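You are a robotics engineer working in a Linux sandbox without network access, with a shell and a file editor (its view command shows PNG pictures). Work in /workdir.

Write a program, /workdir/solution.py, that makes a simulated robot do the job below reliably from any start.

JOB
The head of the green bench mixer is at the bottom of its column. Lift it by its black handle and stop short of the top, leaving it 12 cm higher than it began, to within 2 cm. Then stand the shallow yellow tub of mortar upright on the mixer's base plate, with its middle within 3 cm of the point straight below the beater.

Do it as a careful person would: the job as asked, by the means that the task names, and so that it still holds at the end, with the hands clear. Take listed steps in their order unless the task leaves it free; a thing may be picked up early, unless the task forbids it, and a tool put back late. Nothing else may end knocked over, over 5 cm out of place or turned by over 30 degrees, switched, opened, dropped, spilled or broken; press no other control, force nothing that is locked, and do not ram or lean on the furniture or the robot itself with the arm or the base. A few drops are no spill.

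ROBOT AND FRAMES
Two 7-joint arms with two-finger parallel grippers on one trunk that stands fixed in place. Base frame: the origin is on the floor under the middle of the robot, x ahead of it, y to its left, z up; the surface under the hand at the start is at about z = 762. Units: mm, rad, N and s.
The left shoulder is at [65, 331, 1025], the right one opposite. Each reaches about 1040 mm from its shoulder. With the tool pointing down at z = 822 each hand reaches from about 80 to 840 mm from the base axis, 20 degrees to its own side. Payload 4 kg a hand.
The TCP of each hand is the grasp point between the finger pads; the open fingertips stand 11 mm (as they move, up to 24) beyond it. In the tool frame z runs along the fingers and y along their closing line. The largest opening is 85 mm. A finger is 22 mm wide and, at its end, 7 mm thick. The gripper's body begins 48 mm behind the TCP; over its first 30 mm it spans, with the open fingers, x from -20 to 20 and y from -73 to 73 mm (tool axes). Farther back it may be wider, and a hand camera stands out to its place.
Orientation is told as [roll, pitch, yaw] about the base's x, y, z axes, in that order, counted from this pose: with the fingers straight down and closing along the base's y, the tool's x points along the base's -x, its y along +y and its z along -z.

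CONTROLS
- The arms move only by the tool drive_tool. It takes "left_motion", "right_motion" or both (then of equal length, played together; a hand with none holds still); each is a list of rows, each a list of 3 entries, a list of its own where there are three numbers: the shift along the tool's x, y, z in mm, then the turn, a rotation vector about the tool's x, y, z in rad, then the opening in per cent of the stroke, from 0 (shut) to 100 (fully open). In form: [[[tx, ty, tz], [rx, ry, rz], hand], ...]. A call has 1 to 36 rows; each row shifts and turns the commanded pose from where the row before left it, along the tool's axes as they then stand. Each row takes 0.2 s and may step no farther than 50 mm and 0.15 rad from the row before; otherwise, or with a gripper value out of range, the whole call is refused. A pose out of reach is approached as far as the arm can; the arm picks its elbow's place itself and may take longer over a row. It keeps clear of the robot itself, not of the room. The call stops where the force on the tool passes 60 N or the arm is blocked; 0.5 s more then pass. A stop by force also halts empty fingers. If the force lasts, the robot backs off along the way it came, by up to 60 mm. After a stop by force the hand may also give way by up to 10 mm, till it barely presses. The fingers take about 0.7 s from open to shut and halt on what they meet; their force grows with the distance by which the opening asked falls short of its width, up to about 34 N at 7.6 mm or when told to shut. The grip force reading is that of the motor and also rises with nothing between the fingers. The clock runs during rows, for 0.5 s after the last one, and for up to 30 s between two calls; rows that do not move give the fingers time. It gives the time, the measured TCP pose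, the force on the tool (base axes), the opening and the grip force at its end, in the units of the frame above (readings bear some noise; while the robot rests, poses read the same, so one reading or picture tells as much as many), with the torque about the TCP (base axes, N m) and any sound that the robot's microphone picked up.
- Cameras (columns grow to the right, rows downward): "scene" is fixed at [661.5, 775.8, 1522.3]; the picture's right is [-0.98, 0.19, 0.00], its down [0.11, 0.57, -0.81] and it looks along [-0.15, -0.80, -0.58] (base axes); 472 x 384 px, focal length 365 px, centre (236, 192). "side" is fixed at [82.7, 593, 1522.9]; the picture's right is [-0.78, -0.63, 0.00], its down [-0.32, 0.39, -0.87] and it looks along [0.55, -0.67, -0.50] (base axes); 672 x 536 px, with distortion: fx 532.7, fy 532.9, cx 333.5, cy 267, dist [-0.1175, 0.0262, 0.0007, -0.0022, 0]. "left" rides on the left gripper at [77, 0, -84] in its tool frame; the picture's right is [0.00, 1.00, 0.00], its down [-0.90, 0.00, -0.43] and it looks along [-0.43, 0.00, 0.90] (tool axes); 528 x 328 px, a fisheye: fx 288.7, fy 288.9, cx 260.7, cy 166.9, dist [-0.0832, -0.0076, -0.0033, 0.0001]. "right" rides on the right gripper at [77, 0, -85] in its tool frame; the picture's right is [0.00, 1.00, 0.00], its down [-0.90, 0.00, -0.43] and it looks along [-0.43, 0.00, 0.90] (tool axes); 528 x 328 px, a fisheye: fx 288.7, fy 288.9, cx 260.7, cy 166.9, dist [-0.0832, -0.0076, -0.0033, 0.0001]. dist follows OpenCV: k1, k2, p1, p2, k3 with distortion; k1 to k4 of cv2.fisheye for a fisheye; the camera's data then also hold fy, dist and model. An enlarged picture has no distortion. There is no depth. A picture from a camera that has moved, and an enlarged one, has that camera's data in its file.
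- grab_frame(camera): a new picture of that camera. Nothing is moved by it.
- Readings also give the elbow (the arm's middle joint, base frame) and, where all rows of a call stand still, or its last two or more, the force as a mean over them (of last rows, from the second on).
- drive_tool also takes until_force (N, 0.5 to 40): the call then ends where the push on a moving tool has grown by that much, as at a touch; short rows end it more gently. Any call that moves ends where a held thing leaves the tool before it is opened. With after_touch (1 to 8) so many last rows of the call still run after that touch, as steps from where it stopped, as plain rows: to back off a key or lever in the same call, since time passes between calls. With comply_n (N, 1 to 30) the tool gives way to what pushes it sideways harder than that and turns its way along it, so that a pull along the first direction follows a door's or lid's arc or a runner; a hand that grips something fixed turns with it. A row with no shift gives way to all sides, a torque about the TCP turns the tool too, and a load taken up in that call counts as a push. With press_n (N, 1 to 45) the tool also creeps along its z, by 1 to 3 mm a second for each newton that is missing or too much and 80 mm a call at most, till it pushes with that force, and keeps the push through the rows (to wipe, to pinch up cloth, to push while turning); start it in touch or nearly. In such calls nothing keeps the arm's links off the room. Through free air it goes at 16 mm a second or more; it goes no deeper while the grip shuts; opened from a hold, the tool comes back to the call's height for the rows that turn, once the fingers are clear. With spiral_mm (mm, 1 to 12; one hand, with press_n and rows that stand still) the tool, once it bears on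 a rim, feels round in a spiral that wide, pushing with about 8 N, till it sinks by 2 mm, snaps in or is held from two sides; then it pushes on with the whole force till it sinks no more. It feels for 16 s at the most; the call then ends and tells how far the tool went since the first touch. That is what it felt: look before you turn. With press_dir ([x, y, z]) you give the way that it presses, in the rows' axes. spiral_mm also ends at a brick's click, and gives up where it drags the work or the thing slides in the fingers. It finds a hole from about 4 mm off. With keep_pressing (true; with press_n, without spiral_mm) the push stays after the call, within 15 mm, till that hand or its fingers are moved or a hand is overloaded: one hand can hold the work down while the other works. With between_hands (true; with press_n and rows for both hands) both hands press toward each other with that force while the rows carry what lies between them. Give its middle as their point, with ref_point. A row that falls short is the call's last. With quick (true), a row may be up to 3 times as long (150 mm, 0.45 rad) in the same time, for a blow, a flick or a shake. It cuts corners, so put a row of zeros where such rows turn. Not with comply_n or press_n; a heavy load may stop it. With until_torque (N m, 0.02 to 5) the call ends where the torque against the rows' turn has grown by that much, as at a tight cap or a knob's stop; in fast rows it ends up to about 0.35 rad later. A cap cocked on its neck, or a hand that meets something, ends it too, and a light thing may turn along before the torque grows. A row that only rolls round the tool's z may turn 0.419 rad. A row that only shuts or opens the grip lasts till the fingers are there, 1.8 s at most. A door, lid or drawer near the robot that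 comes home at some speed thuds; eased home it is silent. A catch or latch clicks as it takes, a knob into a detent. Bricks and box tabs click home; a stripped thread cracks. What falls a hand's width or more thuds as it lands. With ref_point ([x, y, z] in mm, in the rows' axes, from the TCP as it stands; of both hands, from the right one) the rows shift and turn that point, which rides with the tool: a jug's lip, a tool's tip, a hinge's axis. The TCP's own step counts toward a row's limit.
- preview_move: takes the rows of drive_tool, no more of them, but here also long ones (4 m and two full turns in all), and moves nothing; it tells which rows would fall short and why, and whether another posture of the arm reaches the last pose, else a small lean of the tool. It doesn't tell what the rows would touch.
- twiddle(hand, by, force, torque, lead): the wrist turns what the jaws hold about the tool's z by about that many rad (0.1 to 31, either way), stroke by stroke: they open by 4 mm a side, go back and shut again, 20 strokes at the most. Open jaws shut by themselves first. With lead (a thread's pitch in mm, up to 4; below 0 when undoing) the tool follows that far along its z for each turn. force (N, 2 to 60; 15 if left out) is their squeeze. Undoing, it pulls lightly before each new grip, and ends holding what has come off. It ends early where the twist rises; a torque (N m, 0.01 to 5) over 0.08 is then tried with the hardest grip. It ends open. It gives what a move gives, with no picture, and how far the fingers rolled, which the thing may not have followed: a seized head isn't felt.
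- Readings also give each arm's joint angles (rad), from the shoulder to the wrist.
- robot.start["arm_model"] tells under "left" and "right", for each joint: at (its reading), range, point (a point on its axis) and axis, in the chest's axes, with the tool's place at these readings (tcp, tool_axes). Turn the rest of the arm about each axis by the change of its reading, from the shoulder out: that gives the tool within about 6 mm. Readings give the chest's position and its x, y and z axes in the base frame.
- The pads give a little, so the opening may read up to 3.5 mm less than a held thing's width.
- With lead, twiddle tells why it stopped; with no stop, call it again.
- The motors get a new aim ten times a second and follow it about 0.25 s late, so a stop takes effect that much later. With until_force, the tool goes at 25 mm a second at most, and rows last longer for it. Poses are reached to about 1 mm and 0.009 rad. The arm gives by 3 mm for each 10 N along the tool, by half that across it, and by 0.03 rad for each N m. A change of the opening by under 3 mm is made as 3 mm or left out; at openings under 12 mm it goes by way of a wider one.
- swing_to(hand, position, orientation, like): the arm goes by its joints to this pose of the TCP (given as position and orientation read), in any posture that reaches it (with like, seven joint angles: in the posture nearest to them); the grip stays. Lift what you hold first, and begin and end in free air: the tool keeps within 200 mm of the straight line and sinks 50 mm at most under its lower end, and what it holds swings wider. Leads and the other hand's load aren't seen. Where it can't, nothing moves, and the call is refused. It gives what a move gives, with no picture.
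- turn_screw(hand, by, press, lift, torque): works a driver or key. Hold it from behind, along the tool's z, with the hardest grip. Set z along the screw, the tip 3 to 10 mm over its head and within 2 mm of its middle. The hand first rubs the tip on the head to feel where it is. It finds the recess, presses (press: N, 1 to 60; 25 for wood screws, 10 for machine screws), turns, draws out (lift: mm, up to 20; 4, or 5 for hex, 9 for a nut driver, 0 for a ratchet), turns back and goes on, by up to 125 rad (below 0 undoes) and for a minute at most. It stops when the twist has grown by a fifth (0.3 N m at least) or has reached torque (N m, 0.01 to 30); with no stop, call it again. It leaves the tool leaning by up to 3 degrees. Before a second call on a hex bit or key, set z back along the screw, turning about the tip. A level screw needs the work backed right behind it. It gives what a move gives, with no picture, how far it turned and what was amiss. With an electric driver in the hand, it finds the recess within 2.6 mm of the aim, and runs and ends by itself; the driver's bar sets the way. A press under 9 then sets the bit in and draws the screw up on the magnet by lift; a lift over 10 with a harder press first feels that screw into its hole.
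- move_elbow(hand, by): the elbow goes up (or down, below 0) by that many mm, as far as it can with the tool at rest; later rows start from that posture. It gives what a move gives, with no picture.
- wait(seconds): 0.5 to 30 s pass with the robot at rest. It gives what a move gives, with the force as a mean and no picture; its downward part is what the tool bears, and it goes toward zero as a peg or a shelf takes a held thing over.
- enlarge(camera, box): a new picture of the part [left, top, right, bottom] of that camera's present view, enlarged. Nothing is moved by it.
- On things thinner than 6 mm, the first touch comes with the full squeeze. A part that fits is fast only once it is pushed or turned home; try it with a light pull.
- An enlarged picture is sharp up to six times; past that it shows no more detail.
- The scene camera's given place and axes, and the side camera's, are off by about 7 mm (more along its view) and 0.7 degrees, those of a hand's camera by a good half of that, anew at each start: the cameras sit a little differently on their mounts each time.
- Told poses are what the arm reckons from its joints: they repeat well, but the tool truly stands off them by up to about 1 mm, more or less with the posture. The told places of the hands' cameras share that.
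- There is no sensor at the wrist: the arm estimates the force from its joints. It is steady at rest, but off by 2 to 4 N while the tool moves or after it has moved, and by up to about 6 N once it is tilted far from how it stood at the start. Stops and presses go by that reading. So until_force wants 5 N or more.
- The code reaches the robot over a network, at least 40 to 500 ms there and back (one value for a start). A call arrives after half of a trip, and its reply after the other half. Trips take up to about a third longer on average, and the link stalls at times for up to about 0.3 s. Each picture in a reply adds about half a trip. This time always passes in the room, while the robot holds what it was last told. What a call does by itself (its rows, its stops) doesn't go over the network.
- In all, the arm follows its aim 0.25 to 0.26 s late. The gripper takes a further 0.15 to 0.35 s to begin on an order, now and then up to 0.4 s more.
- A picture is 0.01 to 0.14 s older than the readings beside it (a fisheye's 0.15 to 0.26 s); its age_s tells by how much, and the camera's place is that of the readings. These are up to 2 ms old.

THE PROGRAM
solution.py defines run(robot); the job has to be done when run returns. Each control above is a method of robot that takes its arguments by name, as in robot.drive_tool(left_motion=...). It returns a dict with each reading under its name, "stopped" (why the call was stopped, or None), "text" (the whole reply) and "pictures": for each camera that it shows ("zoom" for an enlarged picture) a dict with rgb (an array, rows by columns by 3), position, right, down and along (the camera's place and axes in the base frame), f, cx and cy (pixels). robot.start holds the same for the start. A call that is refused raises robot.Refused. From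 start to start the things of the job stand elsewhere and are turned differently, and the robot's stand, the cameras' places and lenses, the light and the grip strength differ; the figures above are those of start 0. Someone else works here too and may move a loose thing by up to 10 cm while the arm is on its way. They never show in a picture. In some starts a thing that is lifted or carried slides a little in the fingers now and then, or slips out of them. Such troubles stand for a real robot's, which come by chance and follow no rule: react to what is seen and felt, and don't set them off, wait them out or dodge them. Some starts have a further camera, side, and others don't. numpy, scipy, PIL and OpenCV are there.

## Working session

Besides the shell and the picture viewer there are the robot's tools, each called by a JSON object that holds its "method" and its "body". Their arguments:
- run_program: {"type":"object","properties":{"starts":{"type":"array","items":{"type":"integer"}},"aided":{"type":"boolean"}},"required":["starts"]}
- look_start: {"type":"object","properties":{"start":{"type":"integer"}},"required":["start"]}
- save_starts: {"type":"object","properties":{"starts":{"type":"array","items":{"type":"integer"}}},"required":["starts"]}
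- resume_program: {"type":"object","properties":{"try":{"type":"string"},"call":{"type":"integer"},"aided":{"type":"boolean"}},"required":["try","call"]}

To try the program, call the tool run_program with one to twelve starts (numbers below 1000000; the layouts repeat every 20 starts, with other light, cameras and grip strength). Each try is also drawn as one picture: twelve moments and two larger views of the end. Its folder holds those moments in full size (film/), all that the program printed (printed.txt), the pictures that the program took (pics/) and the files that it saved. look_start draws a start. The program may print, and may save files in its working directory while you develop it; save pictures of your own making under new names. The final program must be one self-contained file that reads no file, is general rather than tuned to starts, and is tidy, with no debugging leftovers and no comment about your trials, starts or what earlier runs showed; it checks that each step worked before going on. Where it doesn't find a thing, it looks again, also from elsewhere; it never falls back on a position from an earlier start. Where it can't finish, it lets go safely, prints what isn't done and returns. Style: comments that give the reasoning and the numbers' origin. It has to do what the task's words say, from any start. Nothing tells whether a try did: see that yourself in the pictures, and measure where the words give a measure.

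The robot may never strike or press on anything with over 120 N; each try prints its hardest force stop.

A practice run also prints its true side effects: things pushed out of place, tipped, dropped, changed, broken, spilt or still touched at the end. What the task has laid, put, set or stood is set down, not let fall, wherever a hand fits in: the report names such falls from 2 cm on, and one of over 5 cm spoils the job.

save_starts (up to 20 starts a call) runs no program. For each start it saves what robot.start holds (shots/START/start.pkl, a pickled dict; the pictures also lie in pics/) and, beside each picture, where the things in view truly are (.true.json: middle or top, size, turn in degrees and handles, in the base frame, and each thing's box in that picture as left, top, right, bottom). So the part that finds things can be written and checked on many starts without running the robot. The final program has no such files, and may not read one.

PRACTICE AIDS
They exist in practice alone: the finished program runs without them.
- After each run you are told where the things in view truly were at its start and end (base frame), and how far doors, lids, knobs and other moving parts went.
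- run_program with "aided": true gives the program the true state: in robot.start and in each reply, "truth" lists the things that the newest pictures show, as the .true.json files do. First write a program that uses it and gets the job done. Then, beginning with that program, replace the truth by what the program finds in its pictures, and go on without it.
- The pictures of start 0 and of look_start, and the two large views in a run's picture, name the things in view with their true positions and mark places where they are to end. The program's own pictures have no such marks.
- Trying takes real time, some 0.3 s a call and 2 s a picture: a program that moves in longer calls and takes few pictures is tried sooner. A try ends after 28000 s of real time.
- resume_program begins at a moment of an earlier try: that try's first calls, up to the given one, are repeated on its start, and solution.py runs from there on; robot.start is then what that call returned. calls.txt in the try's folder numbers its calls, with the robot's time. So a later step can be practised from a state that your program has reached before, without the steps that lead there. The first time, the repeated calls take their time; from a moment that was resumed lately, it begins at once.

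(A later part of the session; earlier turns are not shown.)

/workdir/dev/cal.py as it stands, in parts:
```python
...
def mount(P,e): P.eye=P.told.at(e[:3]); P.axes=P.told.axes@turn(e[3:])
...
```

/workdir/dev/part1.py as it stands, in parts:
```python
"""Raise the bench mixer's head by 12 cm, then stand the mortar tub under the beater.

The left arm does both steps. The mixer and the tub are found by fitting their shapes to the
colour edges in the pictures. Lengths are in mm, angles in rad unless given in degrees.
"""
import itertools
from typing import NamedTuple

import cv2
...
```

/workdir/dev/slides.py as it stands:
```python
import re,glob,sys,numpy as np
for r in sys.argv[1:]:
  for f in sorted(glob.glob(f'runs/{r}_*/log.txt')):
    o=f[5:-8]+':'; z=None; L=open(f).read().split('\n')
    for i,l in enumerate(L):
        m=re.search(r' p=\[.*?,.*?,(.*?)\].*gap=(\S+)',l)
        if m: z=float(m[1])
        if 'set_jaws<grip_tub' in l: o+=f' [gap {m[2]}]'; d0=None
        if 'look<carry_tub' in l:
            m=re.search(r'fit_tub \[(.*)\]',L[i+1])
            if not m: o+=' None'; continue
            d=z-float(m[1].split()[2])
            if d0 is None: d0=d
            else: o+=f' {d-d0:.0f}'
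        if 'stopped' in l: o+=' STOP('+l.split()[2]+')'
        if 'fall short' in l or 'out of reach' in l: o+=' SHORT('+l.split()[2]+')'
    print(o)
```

```bash
cd /workdir && cat dev/part2.py
```

```text
# ---------------------------------------------------------------- planning

# Spheres (x, y, z, radius in the tool frame) that enclose the hand, measured in pictures.
HAND_SPHERES = np.array([
    [0, 16, 8, 13], [0, -16, 8, 13], [0, 25, -25, 19], [0, -25, -25, 19],  # fingers
    [0, 45, -55, 22], [0, -45, -55, 22], [0, 0, -85, 38], [-50, 0, -105, 20],  # gripper
    [83, 0, -96, 19], [58, 28, -158, 22], [58, -28, -158, 22],  # cameras
    [0, 0, -125, 42], [0, 0, -170, 42], [0, 0, -215, 42], [0, 0, -260, 44], [0, 0, -310, 55],
])
WANTED_CLEARANCE = 25.0  # well over the error of these shapes and of the mixer's place

# The tub is too wide for the jaws, so they take its wall, leaning along the rim to keep the
# wrist in front of the raised head. Lean and depth leave the fingertips 6 mm above the mortar.
RIM_LEAN, RIM_DEPTH = np.radians(30), 9.0
# Under the beater the grip is at the tub's front left, and the tub stops 5 mm short: that keeps
# the hand's camera and knuckles about 2 cm from the beater.
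PLACING_SIDE, PLACING_X = np.radians(118), -5.0
# The tub travels with its foot this far over the plate: clear of the 5 mm bolt heads, yet low.
CARRY_HEIGHT = 14.0
LINE_UP_X = -55.0  # it comes in from here, ahead of the beater and the pegs


def clearance(mixer, head_height, path):
    """The least distance between the hand and the mixer along a path of tool poses."""
    boxes = np.concatenate([STAND_BOXES, HEAD_BOXES + head_height * UP])
    centres = np.array([pose.at(HAND_SPHERES[:, :3]) for pose in steps_along(path, 15, 0.08)])
    centres = mixer.local(centres)[:, :, None]
    distances = length(centres - np.clip(centres, boxes[:, 0], boxes[:, 1]))
    return (distances - HAND_SPHERES[:, 3:]).min()


def drawn_back(mixer, pose):
    """The nearest place where the hand can turn freely: 140 mm before the handle, and above
    the things on the bench."""
    x, y, z = mixer.local(pose.place)
    return Pose(mixer.at([min(x, -240), y, max(z, 220)]), pose.axes)


def viewing_pose(eye, target, camera_side):
    """The tool pose that puts the hand's camera at eye, looking at target."""
    view = axes_from(unit(target - eye), camera_side)
    axes = view @ turn([0, CAMERA_TILT, 0])
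    return Pose(eye - axes @ CAMERA_IN_TOOL, axes)


def handle_grip(mixer, head_height):
    """Jaws across the bar, sloping 40 degrees: the lower finger gets under the bar, and the
    wrist stays far enough from the shoulder to be reached."""
    slope = np.radians(40)
    axes = axes_from(np.array([np.cos(slope), 0, -np.sin(slope)]), np.array([0.0, -1, 0]))
    return Pose(mixer.at(HANDLE + head_height * UP), mixer.axes @ axes)


def rim_grip(tub):
    """The tool pose with the pads flat on the tub's wall, on the side of the tub's x axis."""
    up_wall = np.array([np.sin(TUB_TAPER), 0, np.cos(TUB_TAPER)])
    along_rim = np.array([0.0, 1, 0])
    axes = axes_from(-up_wall * np.cos(RIM_LEAN) - along_rim * np.sin(RIM_LEAN), -along_rim)
    rim = np.array([(RIM_INNER + RIM_OUTER) / 2, 0, 0])
    return Pose(tub.at(rim - RIM_DEPTH * up_wall), tub.axes @ axes)


def has_slid(tub, hand):
    """A sound hold sags by some 5 degrees, and its pads reach 33 mm down the wall."""
    firm = rim_grip(tub)
    return length(firm.place - hand.place) > 15 or length(turn_between(firm, hand)) > np.radians(14)


def can_stand(mixer, tub):
    """Whether the tub, lowered from here, would rest flat and not on the plate's edge."""
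    return (over_plate(mixer, tub.place, FOOT_RADIUS - 10)
            or not over_plate(mixer, tub.place, -FOOT_RADIUS - 5))


def carrying_route(mixer, tub):
    """The tub's poses from just above where it stands to just above its goal."""
    height = TUB_HEIGHT + CARRY_HEIGHT
    level, final = axes_from(UP, tub.axes[:, 0]), mixer.axes @ turn(PLACING_SIDE * UP)
    x, y, _ = mixer.local(tub.place)
    route = [Pose(mixer.at([x, y, height]), level)]
    if abs(y) > 20:
        if x > LINE_UP_X + 10:
            route.append(Pose(mixer.at([LINE_UP_X, y, height]), level))
        route.append(Pose(mixer.at([LINE_UP_X, 0, height]), final))
    return route + [Pose(mixer.at([PLACING_X, 0, height]), final)]


# ---------------------------------------------------------------- moving

class Arm:
    """One arm, driven by poses in the base frame."""

    def __init__(self, robot, side):
        self.robot, self.side, self.reading = robot, side, robot.start
        # Rows add to the commanded pose, which differs from the measured one under load.
        self.aim = self.pose
        self.opening = STROKE
        self.mount_error = np.zeros(6)

    @property
    def pose(self):
        rotation = Rotation.from_euler("xyz", self.reading[f"{self.side}_orientation"])
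        return Pose(np.array(self.reading[f"{self.side}_position"], float),
                    rotation.as_matrix() @ FINGERS_DOWN)

    @property
    def gap(self):
        return self.reading[f"{self.side}_finger_gap"]

    @property
    def force(self):
        return np.array(self.reading[f"{self.side}_force"])

    def motion(self, poses):
        rows = [[a.local(b.place).tolist(), turn_between(a, b).tolist(),
                 100 * self.opening / STROKE] for a, b in zip(poses, poses[1:])]
        return {f"{self.side}_motion": rows}

    def reaches(self, path):
        reply = self.robot.preview_move(**self.motion([self.aim, *path]))
        return "fall short" not in reply["text"]

    def move(self, *path, step=35.0, **options):
        """Drives through the poses, step mm a row. Tells whether it got to the end."""
        poses = steps_along([self.aim, *path], step, min(0.14, step / 200))
        for first in range(0, len(poses) - 1, 36):
            self.reading = self.robot.drive_tool(**self.motion(poses[first:first + 37]), **options)
            if self.reading["stopped"] or "out of reach" in self.reading["text"]:
                self.aim = self.pose
                return False
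        self.aim = poses[-1]
        return True

    def ease(self, target, force=12.0, step=5.0):
        """Moves slowly, and stops where the push has grown by force."""
        return self.move(target, step=step, until_force=force)

    def swing(self, target, like):
        """Goes by the joints, into the posture nearest to like. Tells whether it got there."""
        angles = Rotation.from_matrix(target.axes @ FINGERS_DOWN).as_euler("xyz")
        try:
            self.reading = self.robot.swing_to(hand=self.side, position=target.place.tolist(),
                                               orientation=angles.tolist(), like=like)
        except self.robot.Refused:
            return False
        self.aim = self.pose
        return not self.reading["stopped"]

    def set_jaws(self, opening):
        self.opening = opening
        self.move(self.aim, self.aim)

    def look(self):
        # The picture is up to 0.26 s older than the camera's pose, so come to rest first.
        self.reading = self.robot.wait(seconds=0.5)
        return Picture(grab(self.robot, self.side), self.mount_error)


def grab(robot, camera):
    return robot.grab_frame(camera=camera)["pictures"][camera]


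# ---------------------------------------------------------------- the job

# Joint angles with the elbow out to the left, away from the other arm. From here the joints
# have room for the half turn that the hand makes during the job.
ELBOW_OUT = [-1.3, 0.5, -1.7, 1.4, 0.5, 1.5, 2.3]
LEFT_SHOULDER = np.array([65.0, 331.0, 1025.0])
HANDLE_OPENING, RIM_OPENING = 48.0, 34.0  # about 15 mm to spare on either side
STANDOFF = 85.0  # the hand looks once more from this far before a grip
JAM_FORCE = 30.0  # three times the 10 N that the head's gas strut leaves to be lifted
ATTEMPTS = 8


class Job:
    def __init__(self, robot):
        self.robot = robot
        self.arm = Arm(robot, "left")
        self.lookout = None  # a tool pose in open air, from which the mixer is first seen
        self.mixer = None
        self.head_height = 0.0
        self.tub_guess = None
        self.engaged = False  # the fingers are around the handle or the tub's wall
        self.bearing_tub = False
        self.head_done = self.tub_done = False

    def do(self):
        self.clear_right_arm()
        self.find_mixer()
        for _ in range(3):
            if not self.head_done:
                self.raise_head()
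            if not self.tub_done:
                self.place_tub()
            self.inspect()
            if self.head_done and self.tub_done:
                return
        raise GiveUp("the last look doesn't confirm the result")

    def clear_right_arm(self):
        """Takes the idle hand level to the front of its own shoulder."""
        idle = Arm(self.robot, "right")
        excess = idle.pose.place[1] + LEFT_SHOULDER[1]
        if excess > 30:
            idle.move(idle.pose.shifted([0, -excess, 0]))

    def clear_path(self, target):
        """A path through free air to target, straight or else by way of the space before the
        mixer; None if none is clear and in reach."""
        def room(path):
            return clearance(self.mixer, self.head_height, path)

        # In free air the arm stands at its true aim, which a stop may have left elsewhere.
        here = self.arm.aim = self.arm.pose
        out, back_in = drawn_back(self.mixer, here), drawn_back(self.mixer, target)
        enough = min(WANTED_CLEARANCE, room([here]), room([target])) - 5
        for path in ([target], [out, target], [back_in, target], [out, back_in, target]):
            if room([here, *path]) >= enough and self.arm.reaches(path):
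                return path
        return None

    def unwind(self):
        """Swings the arm into a fresh posture at the lookout, as moves along lines can wind its
        joints up to their ends. A swing may stray by 200 mm, so it needs that much room."""
        arm = self.arm
        if self.mixer:
            arm.move(drawn_back(self.mixer, arm.aim), Pose(self.lookout.place, arm.aim.axes))
            if clearance(self.mixer, self.head_height, [arm.pose]) < 200:
                return False
        return arm.swing(self.lookout, ELBOW_OUT) or arm.move(self.lookout)

    def travel(self, target):
        """Moves the empty hand to target. Tells whether it got there."""
        path = self.clear_path(target)
        if not path and self.unwind():
            path = self.clear_path(target)
        return bool(path) and self.arm.move(*path)

    def let_go(self, opening):
        """Opens the jaws and draws the fingers straight back."""
        if self.arm.opening != opening:
            self.arm.set_jaws(opening)
        away = self.arm.aim.backed(STANDOFF)
        if not (self.arm.ease(away) or self.arm.ease(away)):
            raise GiveUp("the hand can't draw back")
        self.engaged = False

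    def find_mixer(self):
        """Looks where the first pictures suggest the mixer, and failing that all around."""
        first = [Picture(self.robot.start["pictures"][camera]) for camera in ("scene", "left")]
        eye = self.arm.pose.place + 35 * UP
        targets = [mixer_pose(*guess_mixer(first)).place]
        targets += [eye + turn(bearing * UP) @ [500, 0, -500] for bearing in (0, -0.6, 0.6)]
        for target in targets:
            self.lookout = viewing_pose(eye, target + 60 * UP, -UP)
            self.unwind()
            far_view = self.arm.look()
            self.mixer = search_mixer(far_view)
            if self.mixer and self.measure_mixer(far_view):
                return
        raise GiveUp("the mixer wasn't found")

    def measure_mixer(self, far_view):
        """Adds a nearer view with the hand rolled a quarter turn. Tells whether both agree."""
        eye, target = self.mixer.at([[-260, 0, 450], [-30, 0, 100]])
        if not self.travel(viewing_pose(eye, target, -self.mixer.axes[:, 1])):
            return False
        found = fit_mixer([far_view, self.arm.look()], self.mixer)
        if found:
            self.mixer, self.arm.mount_error = found
        return bool(found)

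    # Step one: the head.

    def see_head(self, picture):
        """Tells whether the handle shows. The arm reckons the head's height more finely than
        the camera sees it (to 5 mm), so only a plain difference overrules that reckoning."""
        seen = fit_head_height(picture, self.mixer)
        if seen is not None and abs(seen - self.head_height) > 7:
            self.head_height = seen
        return seen is not None

    def look_at_head(self):
        """Looks from just before the handle, or else from farther back."""
        for distance in (STANDOFF, STANDOFF + 50, STANDOFF + 100):
            self.travel(handle_grip(self.mixer, self.head_height).backed(distance))
            if self.see_head(self.arm.look()):
                return
        raise GiveUp("the mixer's handle wasn't found")

    def lift_handle(self):
        """Lifts in short legs, for as long as the jaws hold the bar and the head runs freely.
        It goes by the measured height: under the head's weight the arm gives by up to 1 cm."""
        arm = self.arm
        bottom = arm.pose.place[2] - self.head_height
        for _ in range(10):
            missing = LIFT - self.head_height
            if abs(missing) < 3 or abs(arm.gap - 2 * HANDLE_RADIUS) > 7:
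                break
            arrived = arm.ease(arm.aim.shifted(np.clip(missing, -30, 30) * UP), force=JAM_FORCE)
            self.head_height = arm.pose.place[2] - bottom
            if not arrived or length(arm.force) > JAM_FORCE:
                break
        # Take the pull off, or the hand would spring up as the jaws open.
        arm.move(arm.aim.shifted((arm.pose.place - arm.aim.place) * UP))

    def raise_head(self):
        self.arm.opening = HANDLE_OPENING
        for _ in range(ATTEMPTS):
            self.look_at_head()
            if abs(self.head_height - LIFT) < LIFT_TOLERANCE * 0.6:
                self.head_done = True
                return
            grip = handle_grip(self.mixer, self.head_height)
            if not self.travel(grip.backed(STANDOFF / 2)):
                raise GiveUp("the mixer's handle can't be reached")
            self.engaged = True
            if self.arm.ease(grip):
                self.arm.set_jaws(0)
                self.lift_handle()
            self.let_go(HANDLE_OPENING)
        raise GiveUp("the head doesn't come to the asked height")

    # Step two: the tub.

    def tub_whereabouts(self):
        """Places to look at: the last known one, what other cameras see, then all around."""
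        if self.tub_guess:
            yield self.tub_guess.place
        for camera in ("scene", "side", "right"):
            if camera in self.robot.start["pictures"]:
                tub = search_tub(Picture(grab(self.robot, camera)), self.mixer)
                if tub:
                    yield tub.place
        for x, y in ((-100, -200), (-100, 0), (-300, 0), (-300, -250), (-100, 200)):
            yield self.mixer.at([x, y, TUB_HEIGHT])

    def see_tub(self, picture):
        """The pose of the tub where it rests, or None."""
        rough = search_tub(picture, self.mixer)
        tub = rough and fit_tub(picture, rough)
        if tub:
            # Unless it is plainly propped on something, the known height is the better one.
            standing = Pose(rim_when_standing(self.mixer, tub.place), np.eye(3))
            if tilt_of(tub) < np.radians(4) and length(standing.place - tub.place) < 10:
                tub = fit_tub(picture, standing, standing=True) or standing
            self.tub_guess = tub
        return tub

    def find_tub(self):
        for place in self.tub_whereabouts():
            # From 330 mm above, the view is wide enough for a tub that was moved by 10 cm.
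            x, y, z = self.mixer.local(place)
            eye = self.mixer.at([min(x - 80, -200), y, z + 330])
            self.travel(viewing_pose(eye, place, UP))
            tub = self.see_tub(self.arm.look())
            if tub:
                return tub
        raise GiveUp("the tub wasn't found")

    def choose_side(self, tub, blocked):
        """Turns the tub's frame to the side to grip: in reach, clear of the mixer, unlike the
        sides found blocked, and otherwise with the hand leaning toward its own shoulder.
        Gives None if no side will do."""
        options = []
        for side in np.radians(range(0, 360, 10)):
            turned = Pose(tub.place, axes_from(tub.axes[:, 2], turn(side * UP)[:, 0]))
            grip = rim_grip(turned)
            path = [grip.backed(STANDOFF), grip, *map(rim_grip, carrying_route(self.mixer, turned))]
            leaning = unit(grip.axes[:2, 2]) @ unit((grip.place - LEFT_SHOULDER)[:2])
            merit = (min(clearance(self.mixer, self.head_height, path), WANTED_CLEARANCE)
                     + 20 * leaning - 20 * sum(turned.axes[:, 0] @ b > 0.95 for b in blocked))
            options.append((merit, turned, path))
        for _, turned, path in sorted(options, key=lambda option: -option[0]):
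            if clearance(self.mixer, self.head_height, path) > 0 and self.arm.reaches(path):
                return turned
        return None

    def grip_tub(self, tub, blocked):
        """Takes the tub by its wall. Gives its pose, or None if it has to be sought again."""
        arm = self.arm
        tub = self.choose_side(tub, blocked)
        if not tub:
            self.unwind()
            return None
        side = tub.axes[:, 0]
        if not self.travel(rim_grip(tub).backed(STANDOFF)):
            blocked.append(side)
            return None
        # Someone may move the tub at any time: look before going down and before shutting.
        seen = self.see_tub(arm.look())
        if not seen or length(seen.place - tub.place) > 20:
            return None
        tub = Pose(seen.place, axes_from(seen.axes[:, 2], side))
        self.engaged = True
        arrived = arm.ease(rim_grip(tub).backed(55)) and arm.ease(rim_grip(tub))
        seen = fit_tub(arm.look(), tub)
        if seen and length(seen.place - tub.place) < 12:
            if arrived:
                arm.set_jaws(0)
                if self.pinches_wall():
                    return tub
            else:
                blocked.append(side)
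        self.let_go(RIM_OPENING)
        return None

    def pinches_wall(self):
        """The rim reads about 7 mm between the pads, empty jaws close to 0."""
        return 1.5 < self.arm.gap < 16

    def carry_tub(self, tub):
        """Carries the gripped tub toward its goal and sets it down there. If it slides or bumps
        on the way, it is set down at the nearest flat place, to be gripped anew."""
        arm = self.arm
        tub, hand = fit_tub(arm.look(), tub) or tub, arm.pose
        stops = steps_along(carrying_route(self.mixer, tub), 75, 0.5)
        last_flat = stops[0]
        self.bearing_tub = True
        for stop in stops:
            arrived = arm.ease(hand.carried(tub, stop), force=15)
            # Seeing after each leg how the tub hangs keeps it level and at its height.
            picture = arm.look()
            tub, hand = tub.carried(hand, arm.pose), arm.pose
            seen = fit_tub(picture, tub)
            tub = seen or tub
            if not (arrived and self.pinches_wall()):
                break
            if can_stand(self.mixer, tub):
                last_flat = stop
                if not seen or has_slid(tub, hand):
                    break
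        if self.pinches_wall():
            above = Pose(tub.place, axes_from(UP, tub.axes[:, 0]))
            if not can_stand(self.mixer, tub) and arm.ease(hand.carried(tub, last_flat), force=15):
                above = last_flat
            # Aiming 4 mm low covers the camera's error, so the tub rests before the jaws open.
            rest = Pose(rim_when_standing(self.mixer, above.place) - 4 * UP, above.axes)
            arm.ease(hand.carried(tub, rest), step=2)
        self.tub_guess = tub.carried(hand, arm.pose)
        self.bearing_tub = False
        self.let_go(RIM_OPENING)

    def stands_at_goal(self, tub, tolerance):
        off = self.mixer.local(tub.place) - TUB_HEIGHT * UP
        return length(off[:2]) < tolerance and abs(off[2]) < 10 and tilt_of(tub) < np.radians(4)

    def place_tub(self):
        self.arm.opening = RIM_OPENING
        blocked = []
        for _ in range(ATTEMPTS):
            tub = self.find_tub()
            if self.stands_at_goal(tub, PLACE_TOLERANCE * 0.6):
                self.tub_done = True
                return
            tub = self.grip_tub(tub, blocked)
            if tub:
                self.carry_tub(tub)
        raise GiveUp("the tub couldn't be brought under the beater")

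    # The end.

    def inspect(self):
        """Stands clear and checks in one picture that the head and the tub have stayed put."""
        self.arm.opening = STROKE
        for y in (30, -40, 90):
            eye, target = self.mixer.at([[-260, y, 520], [-30, 0, 170]])
            self.travel(viewing_pose(eye, target, UP))
            picture = self.arm.look()
            head_shows, tub = self.see_head(picture), self.see_tub(picture)
            self.head_done = head_shows and abs(self.head_height - LIFT) < LIFT_TOLERANCE * 0.75
            self.tub_done = tub is not None and self.stands_at_goal(tub, PLACE_TOLERANCE * 0.75)
            if head_shows and tub:
                return

    def stop_safely(self):
        """Lowers a held tub until it rests, and lets go of whatever is held."""
        try:
            if self.bearing_tub:
                self.arm.ease(self.arm.aim.shifted(-(PLATE_HEIGHT + CARRY_HEIGHT + 5) * UP), step=2)
            if self.engaged:
                self.let_go(RIM_OPENING)
        except (GiveUp, self.robot.Refused) as reason:
            print(f"The hand is not clear: {reason}")


def run(robot):
    job = Job(robot)
    try:
        job.do()
        off = length(job.mixer.local(job.tub_guess.place)[:2])
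        print(f"Done: the head is {job.head_height:.0f} mm up, and the tub stands "
              f"{off:.0f} mm from the point below the beater.")
    except (GiveUp, robot.Refused) as reason:
        job.stop_safely()
        steps = {"raising the head": job.head_done, "placing the tub": job.tub_done}
        print(f"Not done: {' and '.join(s for s, done in steps.items() if not done)} ({reason}).")
```

```bash
cd /workdir && python3 dev/slides.py 015 | head -60; ls runs | tail -8; python3 -m pyflakes --version; cat dev/part1.py dev/part2.py | awk 'length>100{print NR": "length}' ; cat dev/part1.py dev/part2.py | wc
```

```text
015_start22: [gap 8.4] 5 2 15 14 13 12 [gap 8.0] 5 3 4 3 2 2 22 [gap 7.6] STOP(ease<carry_tub<_run) 4 [gap 8.0] 4 STOP(ease<carry_tub<_run) 36 [gap 7.2] 3 2 1 1 1 1 2 [gap 6.4] 14 [gap 8.0] 16 [gap 6.4] 3 1 14 13 12 [gap 6.4] 29 [gap 6.8] 32 [gap 6.0] 3 -0 -2 -0 -0
015_start34: [gap 8.9] 2 1 6 9 8 9 [gap 6.3] 5 19 [gap 8.1] 7 4 2 2 2 2 STOP(ease<carry_tub<_put<_run) [gap 8.9] -7 -7 -8 -7 -8 [gap 8.9] 5 2 2 2 2 STOP(ease<carry_tub<_put<_run) [gap 8.5] -1 STOP(ease<carry_tub<_run) 16 [gap 7.8] 9 3 2 2
015_start46: [gap 7.7] 4 2 1 15 [gap 7.7] 4 2 [gap 8.4] 1 -1 -1 -2 0 0 -0 STOP(ease<grip_tub<_run) [gap 6.6] 2 1 1 -1 -1 -0 [gap 8.8] 2 0 0 2 2 2 3 STOP(ease<carry_tub<_put<_run) STOP(ease<grip_tub<_run) STOP(ease<grip_tub<_run) [gap 8.0] 4 1 1 1 -1 -0 0
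015_start50: [gap 7.3] 7 STOP(ease<carry_tub<_run) 10 STOP(ease<carry_tub<_run) [gap 6.7] 3 0 -1 -0 -1 [gap 6.7] 4 18 [gap 8.4] 6 1 2 3 4 5 5 [gap 7.3] 8 3 3 1 1 1 1 [gap 7.3] 7 16 [gap 8.7] 3 1 1 0 0 SHORT(ease<carry_tub<_put<_run) -0 [gap 8.7] 29 [gap 8.7] 5 2 1 0 1 2 0 SHORT(ease<carry_tub<_put<_run) 1 [gap 8.4] 6 3 2 2 2
014_start50
014_start51
014_start54
014_start63
015_start22
015_start34
015_start46
015_start50
    881    4845   39833
python3.13: No module named pyflakes
```

```bash
cd /workdir && python3 - <<'E'
import re
p1=open('dev/part1.py').read()
old=p1[:p1.index('import itertools')]
new='''"""Raise the bench mixer's head by 12 cm, then stand the mortar tub under the beater.

The left arm does both steps. The mixer and the tub are found by fitting their shapes to the
colour edges in the pictures; two views of the base plate also tell how the hand's camera truly
sits on its mount. Each step is checked in a new picture and repeated if it fell short.
Lengths are in mm, angles in rad unless given in degrees.
"""
'''
open('dev/part1.py','w').write(p1.replace(old,new))
p2=open('dev/part2.py').read()
assert 'ATTEMPTS = 8\n' in p2
p2=p2.replace('ATTEMPTS = 8\n','ATTEMPTS = 10  # for each step; a slip or a moved tub uses up one\n')
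open('dev/part2.py','w').write(p2)
E
cat dev/part1.py dev/part2.py > solution.py && python3 - <<'E'
import ast,collections
src=open('/workdir/solution.py').read()
t=ast.parse(src)
import re
names=set()
for n in ast.walk(t):
    if isinstance(n,(ast.FunctionDef,ast.ClassDef)): names.add(n.name)
    if isinstance(n,ast.Name) and isinstance(n.ctx,ast.Store): names.add(n.id)
    if isinstance(n,ast.Attribute) and isinstance(n.ctx,ast.Store): names.add(n.attr)
    if isinstance(n,ast.alias): names.add(n.asname or n.name)
    if isinstance(n,ast.arg): names.add(n.arg)
for n in sorted(names):
    if len(re.findall(r'\b'+n+r'\b',src))<2: print('unused',n)
print(max(len(l) for l in src.splitlines()))
E
```

```text
unused run
100
```

{"method": "run_program", "body": {"starts": [100,101,102,103,104,105,106,107,108,109]}}

```text
start 100: the program ran to its end; ended at 91 s after 69 calls; force stops 0; side effects: none; picture: runs/016_start100/film.png
truly, at the start (base frame, mm): mixer head middle [845.0, 221.0, 1061.0], slid to 0.0 (shut 0.0, open 170.0); mortar tub middle [650.0, 34.0, 797.0], turned -178.0 degrees; mixer's base plate top [790.0, 220.0, 784.0], turned -90.0 degrees; measuring jug middle [380.0, -180.0, 834.0], turned -70.0 degrees; patched panel middle [410.0, -447.0, 769.0], turned -90.0 degrees; skimmed sample panel middle [595.0, -200.0, 769.0], turned -90.0 degrees
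truly, at the end (base frame, mm): mixer head middle [845.0, 221.0, 1178.0], slid to 117.1 (shut 0.0, open 170.0); mortar tub middle [790.0, 221.0, 819.0], turned -163.0 degrees; mixer's base plate top [790.0, 220.0, 784.0], turned -90.0 degrees; beater middle [790.0, 220.0, 1038.0], turned to 0.0 degrees (shut 0.0, open 360.0); measuring jug middle [380.0, -180.0, 834.0], turned -70.0 degrees; patched panel middle [410.0, -447.0, 769.0], turned -90.0 degrees; skimmed sample panel middle [595.0, -200.0, 769.0], turned -90.0 degrees; bench scale middle [420.0, 250.0, 771.0], turned -90.0 degrees
truly, parts that move: mixer head slides from 0 (shut) to 170 (open) mm: 0 at the start, 0 to 117.1 on the way, 117.1 at the end; beater turns from 0 (shut) to 360 (open) degrees: 0 at the start, 0 to 0 on the way, 0 at the end; mixer switch turns from -8 (shut) to 8 (open) degrees: -8 at the start, -8 to -8 on the way, -8 at the end; bench scale tare button slides from 0 (shut) to 2 (open) mm: -0 at the start, -0 to -0 on the way, -0 at the end; dial turns from 0 (shut) to 355 (open) degrees: 0 at the start, 0 to 0 on the way, 0 at the end; fan heater heat dial turns from 0 (shut) to 120 (open) degrees: 0 at the start, 0 to 0 on the way, 0 at the end; sanding drawer slides from 0 (shut) to 330 (open) mm: 0 at the start, 0 to 0 on the way, 0 at the end
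Done: the head is 117 mm up, and the tub stands 1 mm from the point below the beater.

start 101: the program ran to its end; ended at 123 s after 74 calls; force stops 0; side effects: none; picture: runs/016_start101/film.png
truly, at the start (base frame, mm): mixer head middle [895.0, 220.0, 1061.0], slid to 0.0 (shut 0.0, open 170.0); mortar tub middle [834.0, 24.0, 797.0], turned 26.0 degrees; mixer's base plate top [840.0, 220.0, 784.0], turned -90.0 degrees; measuring jug middle [430.0, -180.0, 834.0], turned -70.0 degrees
truly, at the end (base frame, mm): mixer head middle [895.0, 220.0, 1181.0], slid to 120.0 (shut 0.0, open 170.0); mortar tub middle [836.0, 219.0, 819.0], turned 42.0 degrees; mixer's base plate top [840.0, 220.0, 784.0], turned -90.0 degrees; beater middle [840.0, 220.0, 1041.0], turned to 0.0 degrees (shut 0.0, open 360.0); bench scale middle [470.0, 250.0, 771.0], turned -90.0 degrees
truly, parts that move: mixer head slides from 0 (shut) to 170 (open) mm: 0 at the start, 0 to 120 on the way, 120 at the end; beater turns from 0 (shut) to 360 (open) degrees: 0 at the start, 0 to 0 on the way, 0 at the end; mixer switch turns from -8 (shut) to 8 (open) degrees: -8 at the start, -8 to -8 on the way, -8 at the end; bench scale tare button slides from 0 (shut) to 2 (open) mm: -0 at the start, -0 to -0 on the way, -0 at the end; dial turns from 0 (shut) to 355 (open) degrees: 0 at the start, 0 to 0 on the way, 0 at the end; fan heater heat dial turns from 0 (shut) to 120 (open) degrees: 0 at the start, 0 to 0 on the way, 0 at the end; sanding drawer slides from 0 (shut) to 330 (open) mm: 0 at the start, 0 to 0 on the way, 0 at the end
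Done: the head is 120 mm up, and the tub stands 6 mm from the point below the beater.

start 102: the program ran to its end; ended at 121 s after 72 calls; force stops 0; side effects: none; picture: runs/016_start102/film.png
truly, at the start (base frame, mm): mixer head middle [895.0, 221.0, 1061.0], slid to 0.0 (shut 0.0, open 170.0); mortar tub middle [811.0, 23.0, 797.0], turned 161.0 degrees; mixer's base plate top [840.0, 220.0, 784.0], turned -90.0 degrees; measuring jug middle [430.0, -180.0, 834.0], turned -70.0 degrees; patched panel middle [460.0, -447.0, 769.0], turned -90.0 degrees
truly, at the end (base frame, mm): mixer head middle [895.0, 221.0, 1180.0], slid to 118.9 (shut 0.0, open 170.0); mortar tub middle [841.0, 214.0, 819.0], turned -170.0 degrees; mixer's base plate top [840.0, 220.0, 784.0], turned -90.0 degrees; beater middle [840.0, 220.0, 1040.0], turned to 0.0 degrees (shut 0.0, open 360.0); measuring jug middle [430.0, -180.0, 834.0], turned -70.0 degrees; patched panel middle [460.0, -447.0, 769.0], turned -90.0 degrees; bench scale middle [470.0, 250.0, 771.0], turned -90.0 degrees
truly, parts that move: mixer head slides from 0 (shut) to 170 (open) mm: 0 at the start, 0 to 118.9 on the way, 118.9 at the end; beater turns from 0 (shut) to 360 (open) degrees: 0 at the start, 0 to 0 on the way, 0 at the end; mixer switch turns from -8 (shut) to 8 (open) degrees: -8 at the start, -8 to -8 on the way, -8 at the end; bench scale tare button slides from 0 (shut) to 2 (open) mm: -0 at the start, -0 to -0 on the way, -0 at the end; dial turns from 0 (shut) to 355 (open) degrees: 0 at the start, 0 to 0 on the way, 0 at the end; fan heater heat dial turns from 0 (shut) to 120 (open) degrees: 0 at the start, 0 to 0 on the way, 0 at the end; sanding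 drawer slides from 0 (shut) to 330 (open) mm: 0 at the start, 0 to 0 on the way, 0 at the end
Done: the head is 119 mm up, and the tub stands 6 mm from the point below the beater.

start 103: the program ran to its end; ended at 92 s after 69 calls; force stops 0; side effects: none; picture: runs/016_start103/film.png
truly, at the start (base frame, mm): mixer head middle [795.0, 221.0, 1061.0], slid to 0.0 (shut 0.0, open 170.0); mortar tub middle [651.0, 36.0, 797.0], turned 94.0 degrees; mixer's base plate top [740.0, 220.0, 784.0], turned -90.0 degrees; measuring jug middle [330.0, -180.0, 834.0], turned -70.0 degrees; patched panel middle [360.0, -447.0, 769.0], turned -90.0 degrees; skimmed sample panel middle [545.0, -200.0, 769.0], turned -90.0 degrees; brick middle [625.0, -395.0, 794.0], turned 0.0 degrees; fan heater heat dial middle [770.0, -265.0, 996.0], turned to 0.0 degrees (shut 0.0, open 120.0)
truly, at the end (base frame, mm): mixer head middle [795.0, 221.0, 1180.0], slid to 118.8 (shut 0.0, open 170.0); mortar tub middle [739.0, 218.0, 819.0], turned 122.0 degrees; mixer's base plate top [740.0, 220.0, 784.0], turned -90.0 degrees; beater middle [740.0, 220.0, 1040.0], turned to 0.0 degrees (shut 0.0, open 360.0); measuring jug middle [330.0, -180.0, 834.0], turned -70.0 degrees; patched panel middle [360.0, -447.0, 769.0], turned -90.0 degrees; skimmed sample panel middle [545.0, -200.0, 769.0], turned -90.0 degrees; brick middle [625.0, -395.0, 794.0], turned 0.0 degrees; fan heater heat dial middle [770.0, -265.0, 996.0], turned to 0.0 degrees (shut 0.0, open 120.0); bench scale middle [370.0, 250.0, 771.0], turned -90.0 degrees
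truly, parts that move: mixer head slides from 0 (shut) to 170 (open) mm: 0 at the start, 0 to 118.8 on the way, 118.8 at the end; fan heater heat dial turns from 0 (shut) to 120 (open) degrees: 0 at the start, 0 to 0 on the way, 0 at the end; beater turns from 0 (shut) to 360 (open) degrees: 0 at the start, 0 to 0 on the way, 0 at the end; mixer switch turns from -8 (shut) to 8 (open) degrees: -8 at the start, -8 to -8 on the way, -8 at the end; bench scale tare button slides from 0 (shut) to 2 (open) mm: -0 at the start, -0 to -0 on the way, -0 at the end; dial turns from 0 (shut) to 355 (open) degrees: 0 at the start, 0 to 0 on the way, 0 at the end; sanding drawer slides from 0 (shut) to 330 (open) mm: 0 at the start, 0 to 0 on the way, 0 at the end
Done: the head is 119 mm up, and the tub stands 4 mm from the point below the beater.

start 104: the program ran to its end; ended at 142 s after 112 calls; force stops 0; side effects: none; picture: runs/016_start104/film.png
truly, at the start (base frame, mm): mixer head middle [845.0, 221.0, 1061.0], slid to 0.0 (shut 0.0, open 170.0); mortar tub middle [683.0, 31.0, 797.0], turned 94.0 degrees; mixer's base plate top [790.0, 220.0, 784.0], turned -90.0 degrees; measuring jug middle [380.0, -180.0, 834.0], turned -70.0 degrees; patched panel middle [410.0, -447.0, 769.0], turned -90.0 degrees; skimmed sample panel middle [595.0, -200.0, 769.0], turned -90.0 degrees
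truly, at the end (base frame, mm): mixer head middle [845.0, 221.0, 1180.0], slid to 118.4 (shut 0.0, open 170.0); mortar tub middle [787.0, 223.0, 819.0], turned 129.0 degrees; mixer's base plate top [790.0, 220.0, 784.0], turned -90.0 degrees; beater middle [790.0, 220.0, 1040.0], turned to 0.0 degrees (shut 0.0, open 360.0); measuring jug middle [380.0, -180.0, 834.0], turned -70.0 degrees; patched panel middle [410.0, -447.0, 769.0], turned -90.0 degrees; skimmed sample panel middle [595.0, -200.0, 769.0], turned -90.0 degrees; bench scale middle [420.0, 250.0, 771.0], turned -90.0 degrees
truly, parts that move: mixer head slides from 0 (shut) to 170 (open) mm: 0 at the start, 0 to 118.4 on the way, 118.4 at the end; beater turns from 0 (shut) to 360 (open) degrees: 0 at the start, 0 to 0 on the way, 0 at the end; mixer switch turns from -8 (shut) to 8 (open) degrees: -8 at the start, -8 to -8 on the way, -8 at the end; bench scale tare button slides from 0 (shut) to 2 (open) mm: -0 at the start, -0 to -0 on the way, -0 at the end; dial turns from 0 (shut) to 355 (open) degrees: 0 at the start, 0 to 0 on the way, 0 at the end; fan heater heat dial turns from 0 (shut) to 120 (open) degrees: 0 at the start, 0 to 0 on the way, 0 at the end; sanding drawer slides from 0 (shut) to 330 (open) mm: 0 at the start, 0 to 0 on the way, 0 at the end
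Done: the head is 118 mm up, and the tub stands 5 mm from the point below the beater.

start 105: the program ran to its end; ended at 128 s after 71 calls; force stops 0; side effects: none; picture: runs/016_start105/film.png
truly, at the start (base frame, mm): mixer head middle [895.0, 220.0, 1061.0], slid to 0.0 (shut 0.0, open 170.0); mortar tub middle [714.0, 25.0, 797.0], turned 107.0 degrees; mixer's base plate top [840.0, 220.0, 784.0], turned -90.0 degrees; measuring jug middle [430.0, -180.0, 834.0], turned -70.0 degrees
truly, at the end (base frame, mm): mixer head middle [895.0, 220.0, 1180.0], slid to 118.5 (shut 0.0, open 170.0); mortar tub middle [838.0, 220.0, 819.0], turned 116.0 degrees; mixer's base plate top [840.0, 220.0, 784.0], turned -90.0 degrees; beater middle [840.0, 220.0, 1040.0], turned to 0.0 degrees (shut 0.0, open 360.0); bench scale middle [470.0, 250.0, 771.0], turned -90.0 degrees
truly, parts that move: mixer head slides from 0 (shut) to 170 (open) mm: 0 at the start, 0 to 118.5 on the way, 118.5 at the end; beater turns from 0 (shut) to 360 (open) degrees: 0 at the start, 0 to 0 on the way, 0 at the end; bench scale tare button slides from 0 (shut) to 2 (open) mm: -0 at the start, -0 to -0 on the way, -0 at the end; mixer switch turns from -8 (shut) to 8 (open) degrees: -8 at the start, -8 to -8 on the way, -8 at the end; dial turns from 0 (shut) to 355 (open) degrees: 0 at the start, 0 to 0 on the way, 0 at the end; fan heater heat dial turns from 0 (shut) to 120 (open) degrees: 0 at the start, 0 to 0 on the way, 0 at the end; sanding drawer slides from 0 (shut) to 330 (open) mm: 0 at the start, 0 to 0 on the way, 0 at the end
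Done: the head is 118 mm up, and the tub stands 5 mm from the point below the beater.

start 106: the program ran to its end; ended at 92 s after 69 calls; force stops 0; side effects: none; picture: runs/016_start106/film.png
truly, at the start (base frame, mm): mixer head middle [895.0, 271.0, 1061.0], slid to 0.0 (shut 0.0, open 170.0); mortar tub middle [625.0, 122.0, 797.0], turned 4.0 degrees; mixer's base plate top [840.0, 270.0, 784.0], turned -90.0 degrees; measuring jug middle [430.0, -130.0, 834.0], turned -70.0 degrees; patched panel middle [460.0, -397.0, 769.0], turned -90.0 degrees
truly, at the end (base frame, mm): mixer head middle [895.0, 271.0, 1180.0], slid to 118.6 (shut 0.0, open 170.0); mortar tub middle [836.0, 270.0, 819.0], turned 32.0 degrees; mixer's base plate top [840.0, 270.0, 784.0], turned -90.0 degrees; beater middle [840.0, 270.0, 1040.0], turned to 0.0 degrees (shut 0.0, open 360.0); measuring jug middle [430.0, -130.0, 834.0], turned -70.0 degrees; patched panel middle [460.0, -397.0, 769.0], turned -90.0 degrees; bench scale middle [470.0, 300.0, 771.0], turned -90.0 degrees
truly, parts that move: mixer head slides from 0 (shut) to 170 (open) mm: 0 at the start, 0 to 118.6 on the way, 118.6 at the end; beater turns from 0 (shut) to 360 (open) degrees: 0 at the start, 0 to 0 on the way, 0 at the end; mixer switch turns from -8 (shut) to 8 (open) degrees: -8 at the start, -8 to -8 on the way, -8 at the end; bench scale tare button slides from 0 (shut) to 2 (open) mm: -0 at the start, -0 to -0 on the way, -0 at the end; dial turns from 0 (shut) to 355 (open) degrees: 0 at the start, 0 to 0 on the way, 0 at the end; sanding drawer slides from 0 (shut) to 330 (open) mm: 0 at the start, 0 to 0 on the way, 0 at the end
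Done: the head is 118 mm up, and the tub stands 5 mm from the point below the beater.

start 107: the program ran to its end; ended at 97 s after 72 calls; force stops 0; side effects: none; picture: runs/016_start107/film.png
truly, at the start (base frame, mm): mixer head middle [895.0, 221.0, 1061.0], slid to 0.0 (shut 0.0, open 170.0); mortar tub middle [667.0, 23.0, 797.0], turned 128.0 degrees; mixer's base plate top [840.0, 220.0, 784.0], turned -90.0 degrees; measuring jug middle [430.0, -180.0, 834.0], turned -70.0 degrees; patched panel middle [460.0, -447.0, 769.0], turned -90.0 degrees
truly, at the end (base frame, mm): mixer head middle [895.0, 221.0, 1179.0], slid to 118.3 (shut 0.0, open 170.0); mortar tub middle [837.0, 218.0, 819.0], turned 157.0 degrees; mixer's base plate top [840.0, 220.0, 784.0], turned -90.0 degrees; beater middle [840.0, 220.0, 1039.0], turned to 0.0 degrees (shut 0.0, open 360.0); measuring jug middle [430.0, -180.0, 834.0], turned -70.0 degrees; patched panel middle [460.0, -447.0, 769.0], turned -90.0 degrees; bench scale middle [470.0, 250.0, 771.0], turned -90.0 degrees
truly, parts that move: mixer head slides from 0 (shut) to 170 (open) mm: 0 at the start, 0 to 118.3 on the way, 118.3 at the end; beater turns from 0 (shut) to 360 (open) degrees: 0 at the start, 0 to 0 on the way, 0 at the end; mixer switch turns from -8 (shut) to 8 (open) degrees: -8 at the start, -8 to -8 on the way, -8 at the end; bench scale tare button slides from 0 (shut) to 2 (open) mm: -0 at the start, -0 to -0 on the way, -0 at the end; dial turns from 0 (shut) to 355 (open) degrees: 0 at the start, 0 to 0 on the way, 0 at the end; fan heater heat dial turns from 0 (shut) to 120 (open) degrees: 0 at the start, 0 to 0 on the way, 0 at the end; sanding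 drawer slides from 0 (shut) to 330 (open) mm: 0 at the start, 0 to 0 on the way, 0 at the end
Done: the head is 119 mm up, and the tub stands 6 mm from the point below the beater.

start 108: the program ran to its end; ended at 96 s after 70 calls; force stops 0; side effects: none; picture: runs/016_start108/film.png
truly, at the start (base frame, mm): mixer head middle [845.0, 221.0, 1061.0], slid to 0.0 (shut 0.0, open 170.0); mortar tub middle [646.0, 34.0, 797.0], turned 90.0 degrees; mixer's base plate top [790.0, 220.0, 784.0], turned -90.0 degrees; measuring jug middle [380.0, -180.0, 834.0], turned -70.0 degrees; patched panel middle [410.0, -447.0, 769.0], turned -90.0 degrees; skimmed sample panel middle [595.0, -200.0, 769.0], turned -90.0 degrees
truly, at the end (base frame, mm): mixer head middle [845.0, 221.0, 1181.0], slid to 119.8 (shut 0.0, open 170.0); mortar tub middle [784.0, 220.0, 819.0], turned 108.0 degrees; mixer's base plate top [790.0, 220.0, 784.0], turned -90.0 degrees; beater middle [790.0, 220.0, 1041.0], turned to 0.0 degrees (shut 0.0, open 360.0); measuring jug middle [380.0, -180.0, 834.0], turned -70.0 degrees; patched panel middle [410.0, -447.0, 769.0], turned -90.0 degrees; skimmed sample panel middle [595.0, -200.0, 769.0], turned -90.0 degrees; bench scale middle [420.0, 250.0, 771.0], turned -90.0 degrees
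truly, parts that move: mixer head slides from 0 (shut) to 170 (open) mm: 0 at the start, 0 to 119.8 on the way, 119.8 at the end; beater turns from 0 (shut) to 360 (open) degrees: 0 at the start, 0 to 0 on the way, 0 at the end; mixer switch turns from -8 (shut) to 8 (open) degrees: -8 at the start, -8 to -8 on the way, -8 at the end; bench scale tare button slides from 0 (shut) to 2 (open) mm: -0 at the start, -0 to -0 on the way, -0 at the end; dial turns from 0 (shut) to 355 (open) degrees: 0 at the start, 0 to 0 on the way, 0 at the end; fan heater heat dial turns from 0 (shut) to 120 (open) degrees: 0 at the start, 0 to 0 on the way, 0 at the end; sanding drawer slides from 0 (shut) to 330 (open) mm: 0 at the start, 0 to 0 on the way, 0 at the end
Done: the head is 120 mm up, and the tub stands 9 mm from the point below the beater.

start 109: the program ran to its end; ended at 120 s after 70 calls; force stops 0; side effects: none; picture: runs/016_start109/film.png
truly, at the start (base frame, mm): mixer head middle [845.0, 220.0, 1061.0], slid to 0.0 (shut 0.0, open 170.0); mortar tub middle [725.0, 20.0, 797.0], turned 158.0 degrees; mixer's base plate top [790.0, 220.0, 784.0], turned -90.0 degrees; measuring jug middle [380.0, -180.0, 834.0], turned -70.0 degrees
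truly, at the end (base frame, mm): mixer head middle [845.0, 220.0, 1181.0], slid to 119.4 (shut 0.0, open 170.0); mortar tub middle [789.0, 216.0, 819.0], turned -172.0 degrees; mixer's base plate top [790.0, 220.0, 784.0], turned -90.0 degrees; beater middle [790.0, 220.0, 1040.0], turned to 0.0 degrees (shut 0.0, open 360.0); bench scale middle [420.0, 250.0, 771.0], turned -90.0 degrees
truly, parts that move: mixer head slides from 0 (shut) to 170 (open) mm: 0 at the start, 0 to 119.4 on the way, 119.4 at the end; beater turns from 0 (shut) to 360 (open) degrees: 0 at the start, 0 to 0 on the way, 0 at the end; mixer switch turns from -8 (shut) to 8 (open) degrees: -8 at the start, -8 to -8 on the way, -8 at the end; bench scale tare button slides from 0 (shut) to 2 (open) mm: -0 at the start, -0 to -0 on the way, -0 at the end; dial turns from 0 (shut) to 355 (open) degrees: 0 at the start, 0 to 0 on the way, 0 at the end; fan heater heat dial turns from 0 (shut) to 120 (open) degrees: 0 at the start, 0 to 0 on the way, 0 at the end; sanding drawer slides from 0 (shut) to 330 (open) mm: 0 at the start, 0 to 0 on the way, 0 at the end
Done: the head is 120 mm up, and the tub stands 5 mm from the point below the beater.
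```

View /workdir/runs/016_start104/film.png

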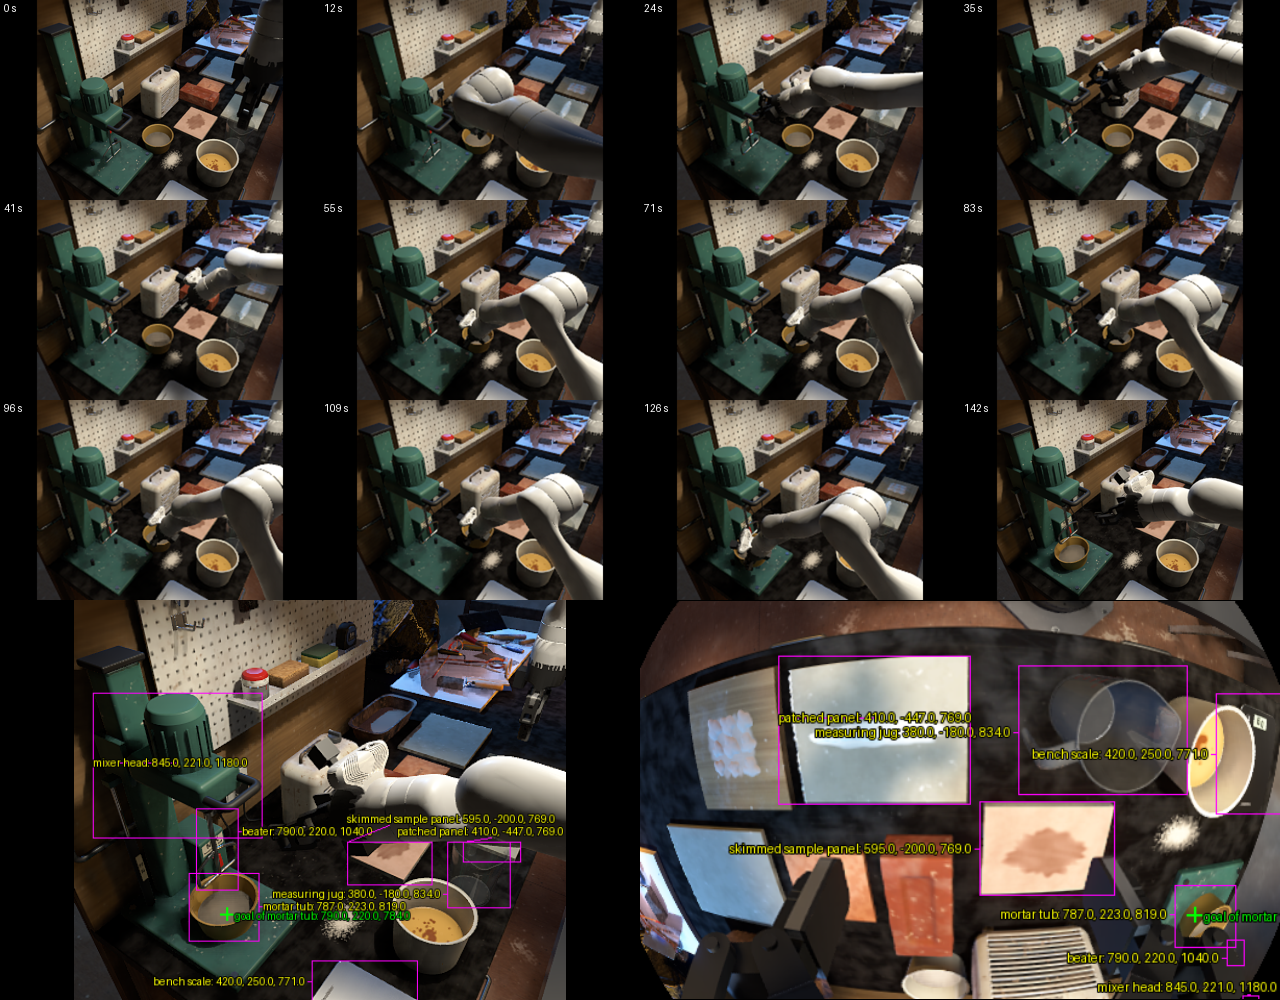

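```bash
cd /workdir && cut -c1-170 runs/016_start104/calls.txt | sed -n 25,112p; ls runs/016_start104/pics | grep png | tr '\n' ' '
```

```text
25 35.5 s wait
26 35.5 s grab_frame
27 35.6 s grab_frame
28 36.0 s preview_move
29 39.1 s drive_tool
30 40.2 s wait
31 40.2 s grab_frame
32 40.6 s preview_move
33 40.7 s preview_move
34 42.5 s drive_tool
35 43.5 s wait
36 43.6 s grab_frame
37 45.6 s drive_tool
38 48.6 s drive_tool
39 49.7 s wait
40 49.7 s grab_frame
41 51.3 s drive_tool
42 52.4 s wait
43 52.5 s grab_frame
44 54.7 s drive_tool
45 55.8 s wait
46 55.8 s grab_frame
47 58.1 s drive_tool
48 60.0 s drive_tool
49 64.0 s drive_tool
50 64.1 s preview_move
51 65.8 s drive_tool
52 66.8 s wait
53 66.9 s grab_frame
54 67.3 s preview_move
55 67.4 s preview_move
56 69.9 s drive_tool
57 70.9 s wait
58 71.0 s grab_frame
59 73.8 s drive_tool
60 76.8 s drive_tool
61 77.8 s wait
62 77.9 s grab_frame
63 79.7 s drive_tool
64 80.8 s wait
65 80.8 s grab_frame
66 83.1 s drive_tool
67 84.2 s wait
68 84.2 s grab_frame
69 85.9 s drive_tool
70 90.0 s drive_tool
71 90.1 s preview_move
72 92.4 s drive_tool
73 93.5 s wait
74 93.5 s grab_frame
75 94.0 s preview_move
76 94.0 s preview_move
77 96.0 s drive_tool
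78 97.1 s wait
79 97.2 s grab_frame
80 99.1 s drive_tool
81 102.8 s drive_tool
82 103.9 s wait
83 104.0 s grab_frame
84 105.6 s drive_tool
85 106.7 s wait
86 106.7 s grab_frame
87 108.9 s drive_tool
88 110.0 s wait
89 110.0 s grab_frame
90 113.5 s drive_tool
91 114.5 s wait
92 114.6 s grab_frame
93 117.8 s drive_tool
94 118.9 s wait
95 118.9 s grab_frame
96 122.2 s drive_tool
97 123.2 s wait
98 123.3 s grab_frame
99 126.0 s drive_tool
100 127.1 s wait
101 127.2 s grab_frame
102 129.8 s drive_tool
103 131.2 s drive_tool
104 135.1 s drive_tool
105 135.2 s preview_move
106 137.4 s drive_tool
107 138.4 s wait
108 138.5 s grab_frame
109 138.8 s preview_move
110 140.9 s drive_tool
111 142.0 s wait
112 142.0 s grab_frame
000_left.png 000_right.png 000_scene.png 000_side.png 004_left.png 009_left.png 013_left.png 032_left.png 033_scene.png 037_left.png 043_left.png 048_left.png 051_left.png 055_left.png 064_left.png 070_left.png 075_left.png 078_left.png 082_left.png 089_left.png 095_left.png 100_left.png 103_left.png 107_left.png 110_left.png 114_left.png 117_left.png 121_left.png 129_left.png 133_left.png 
```

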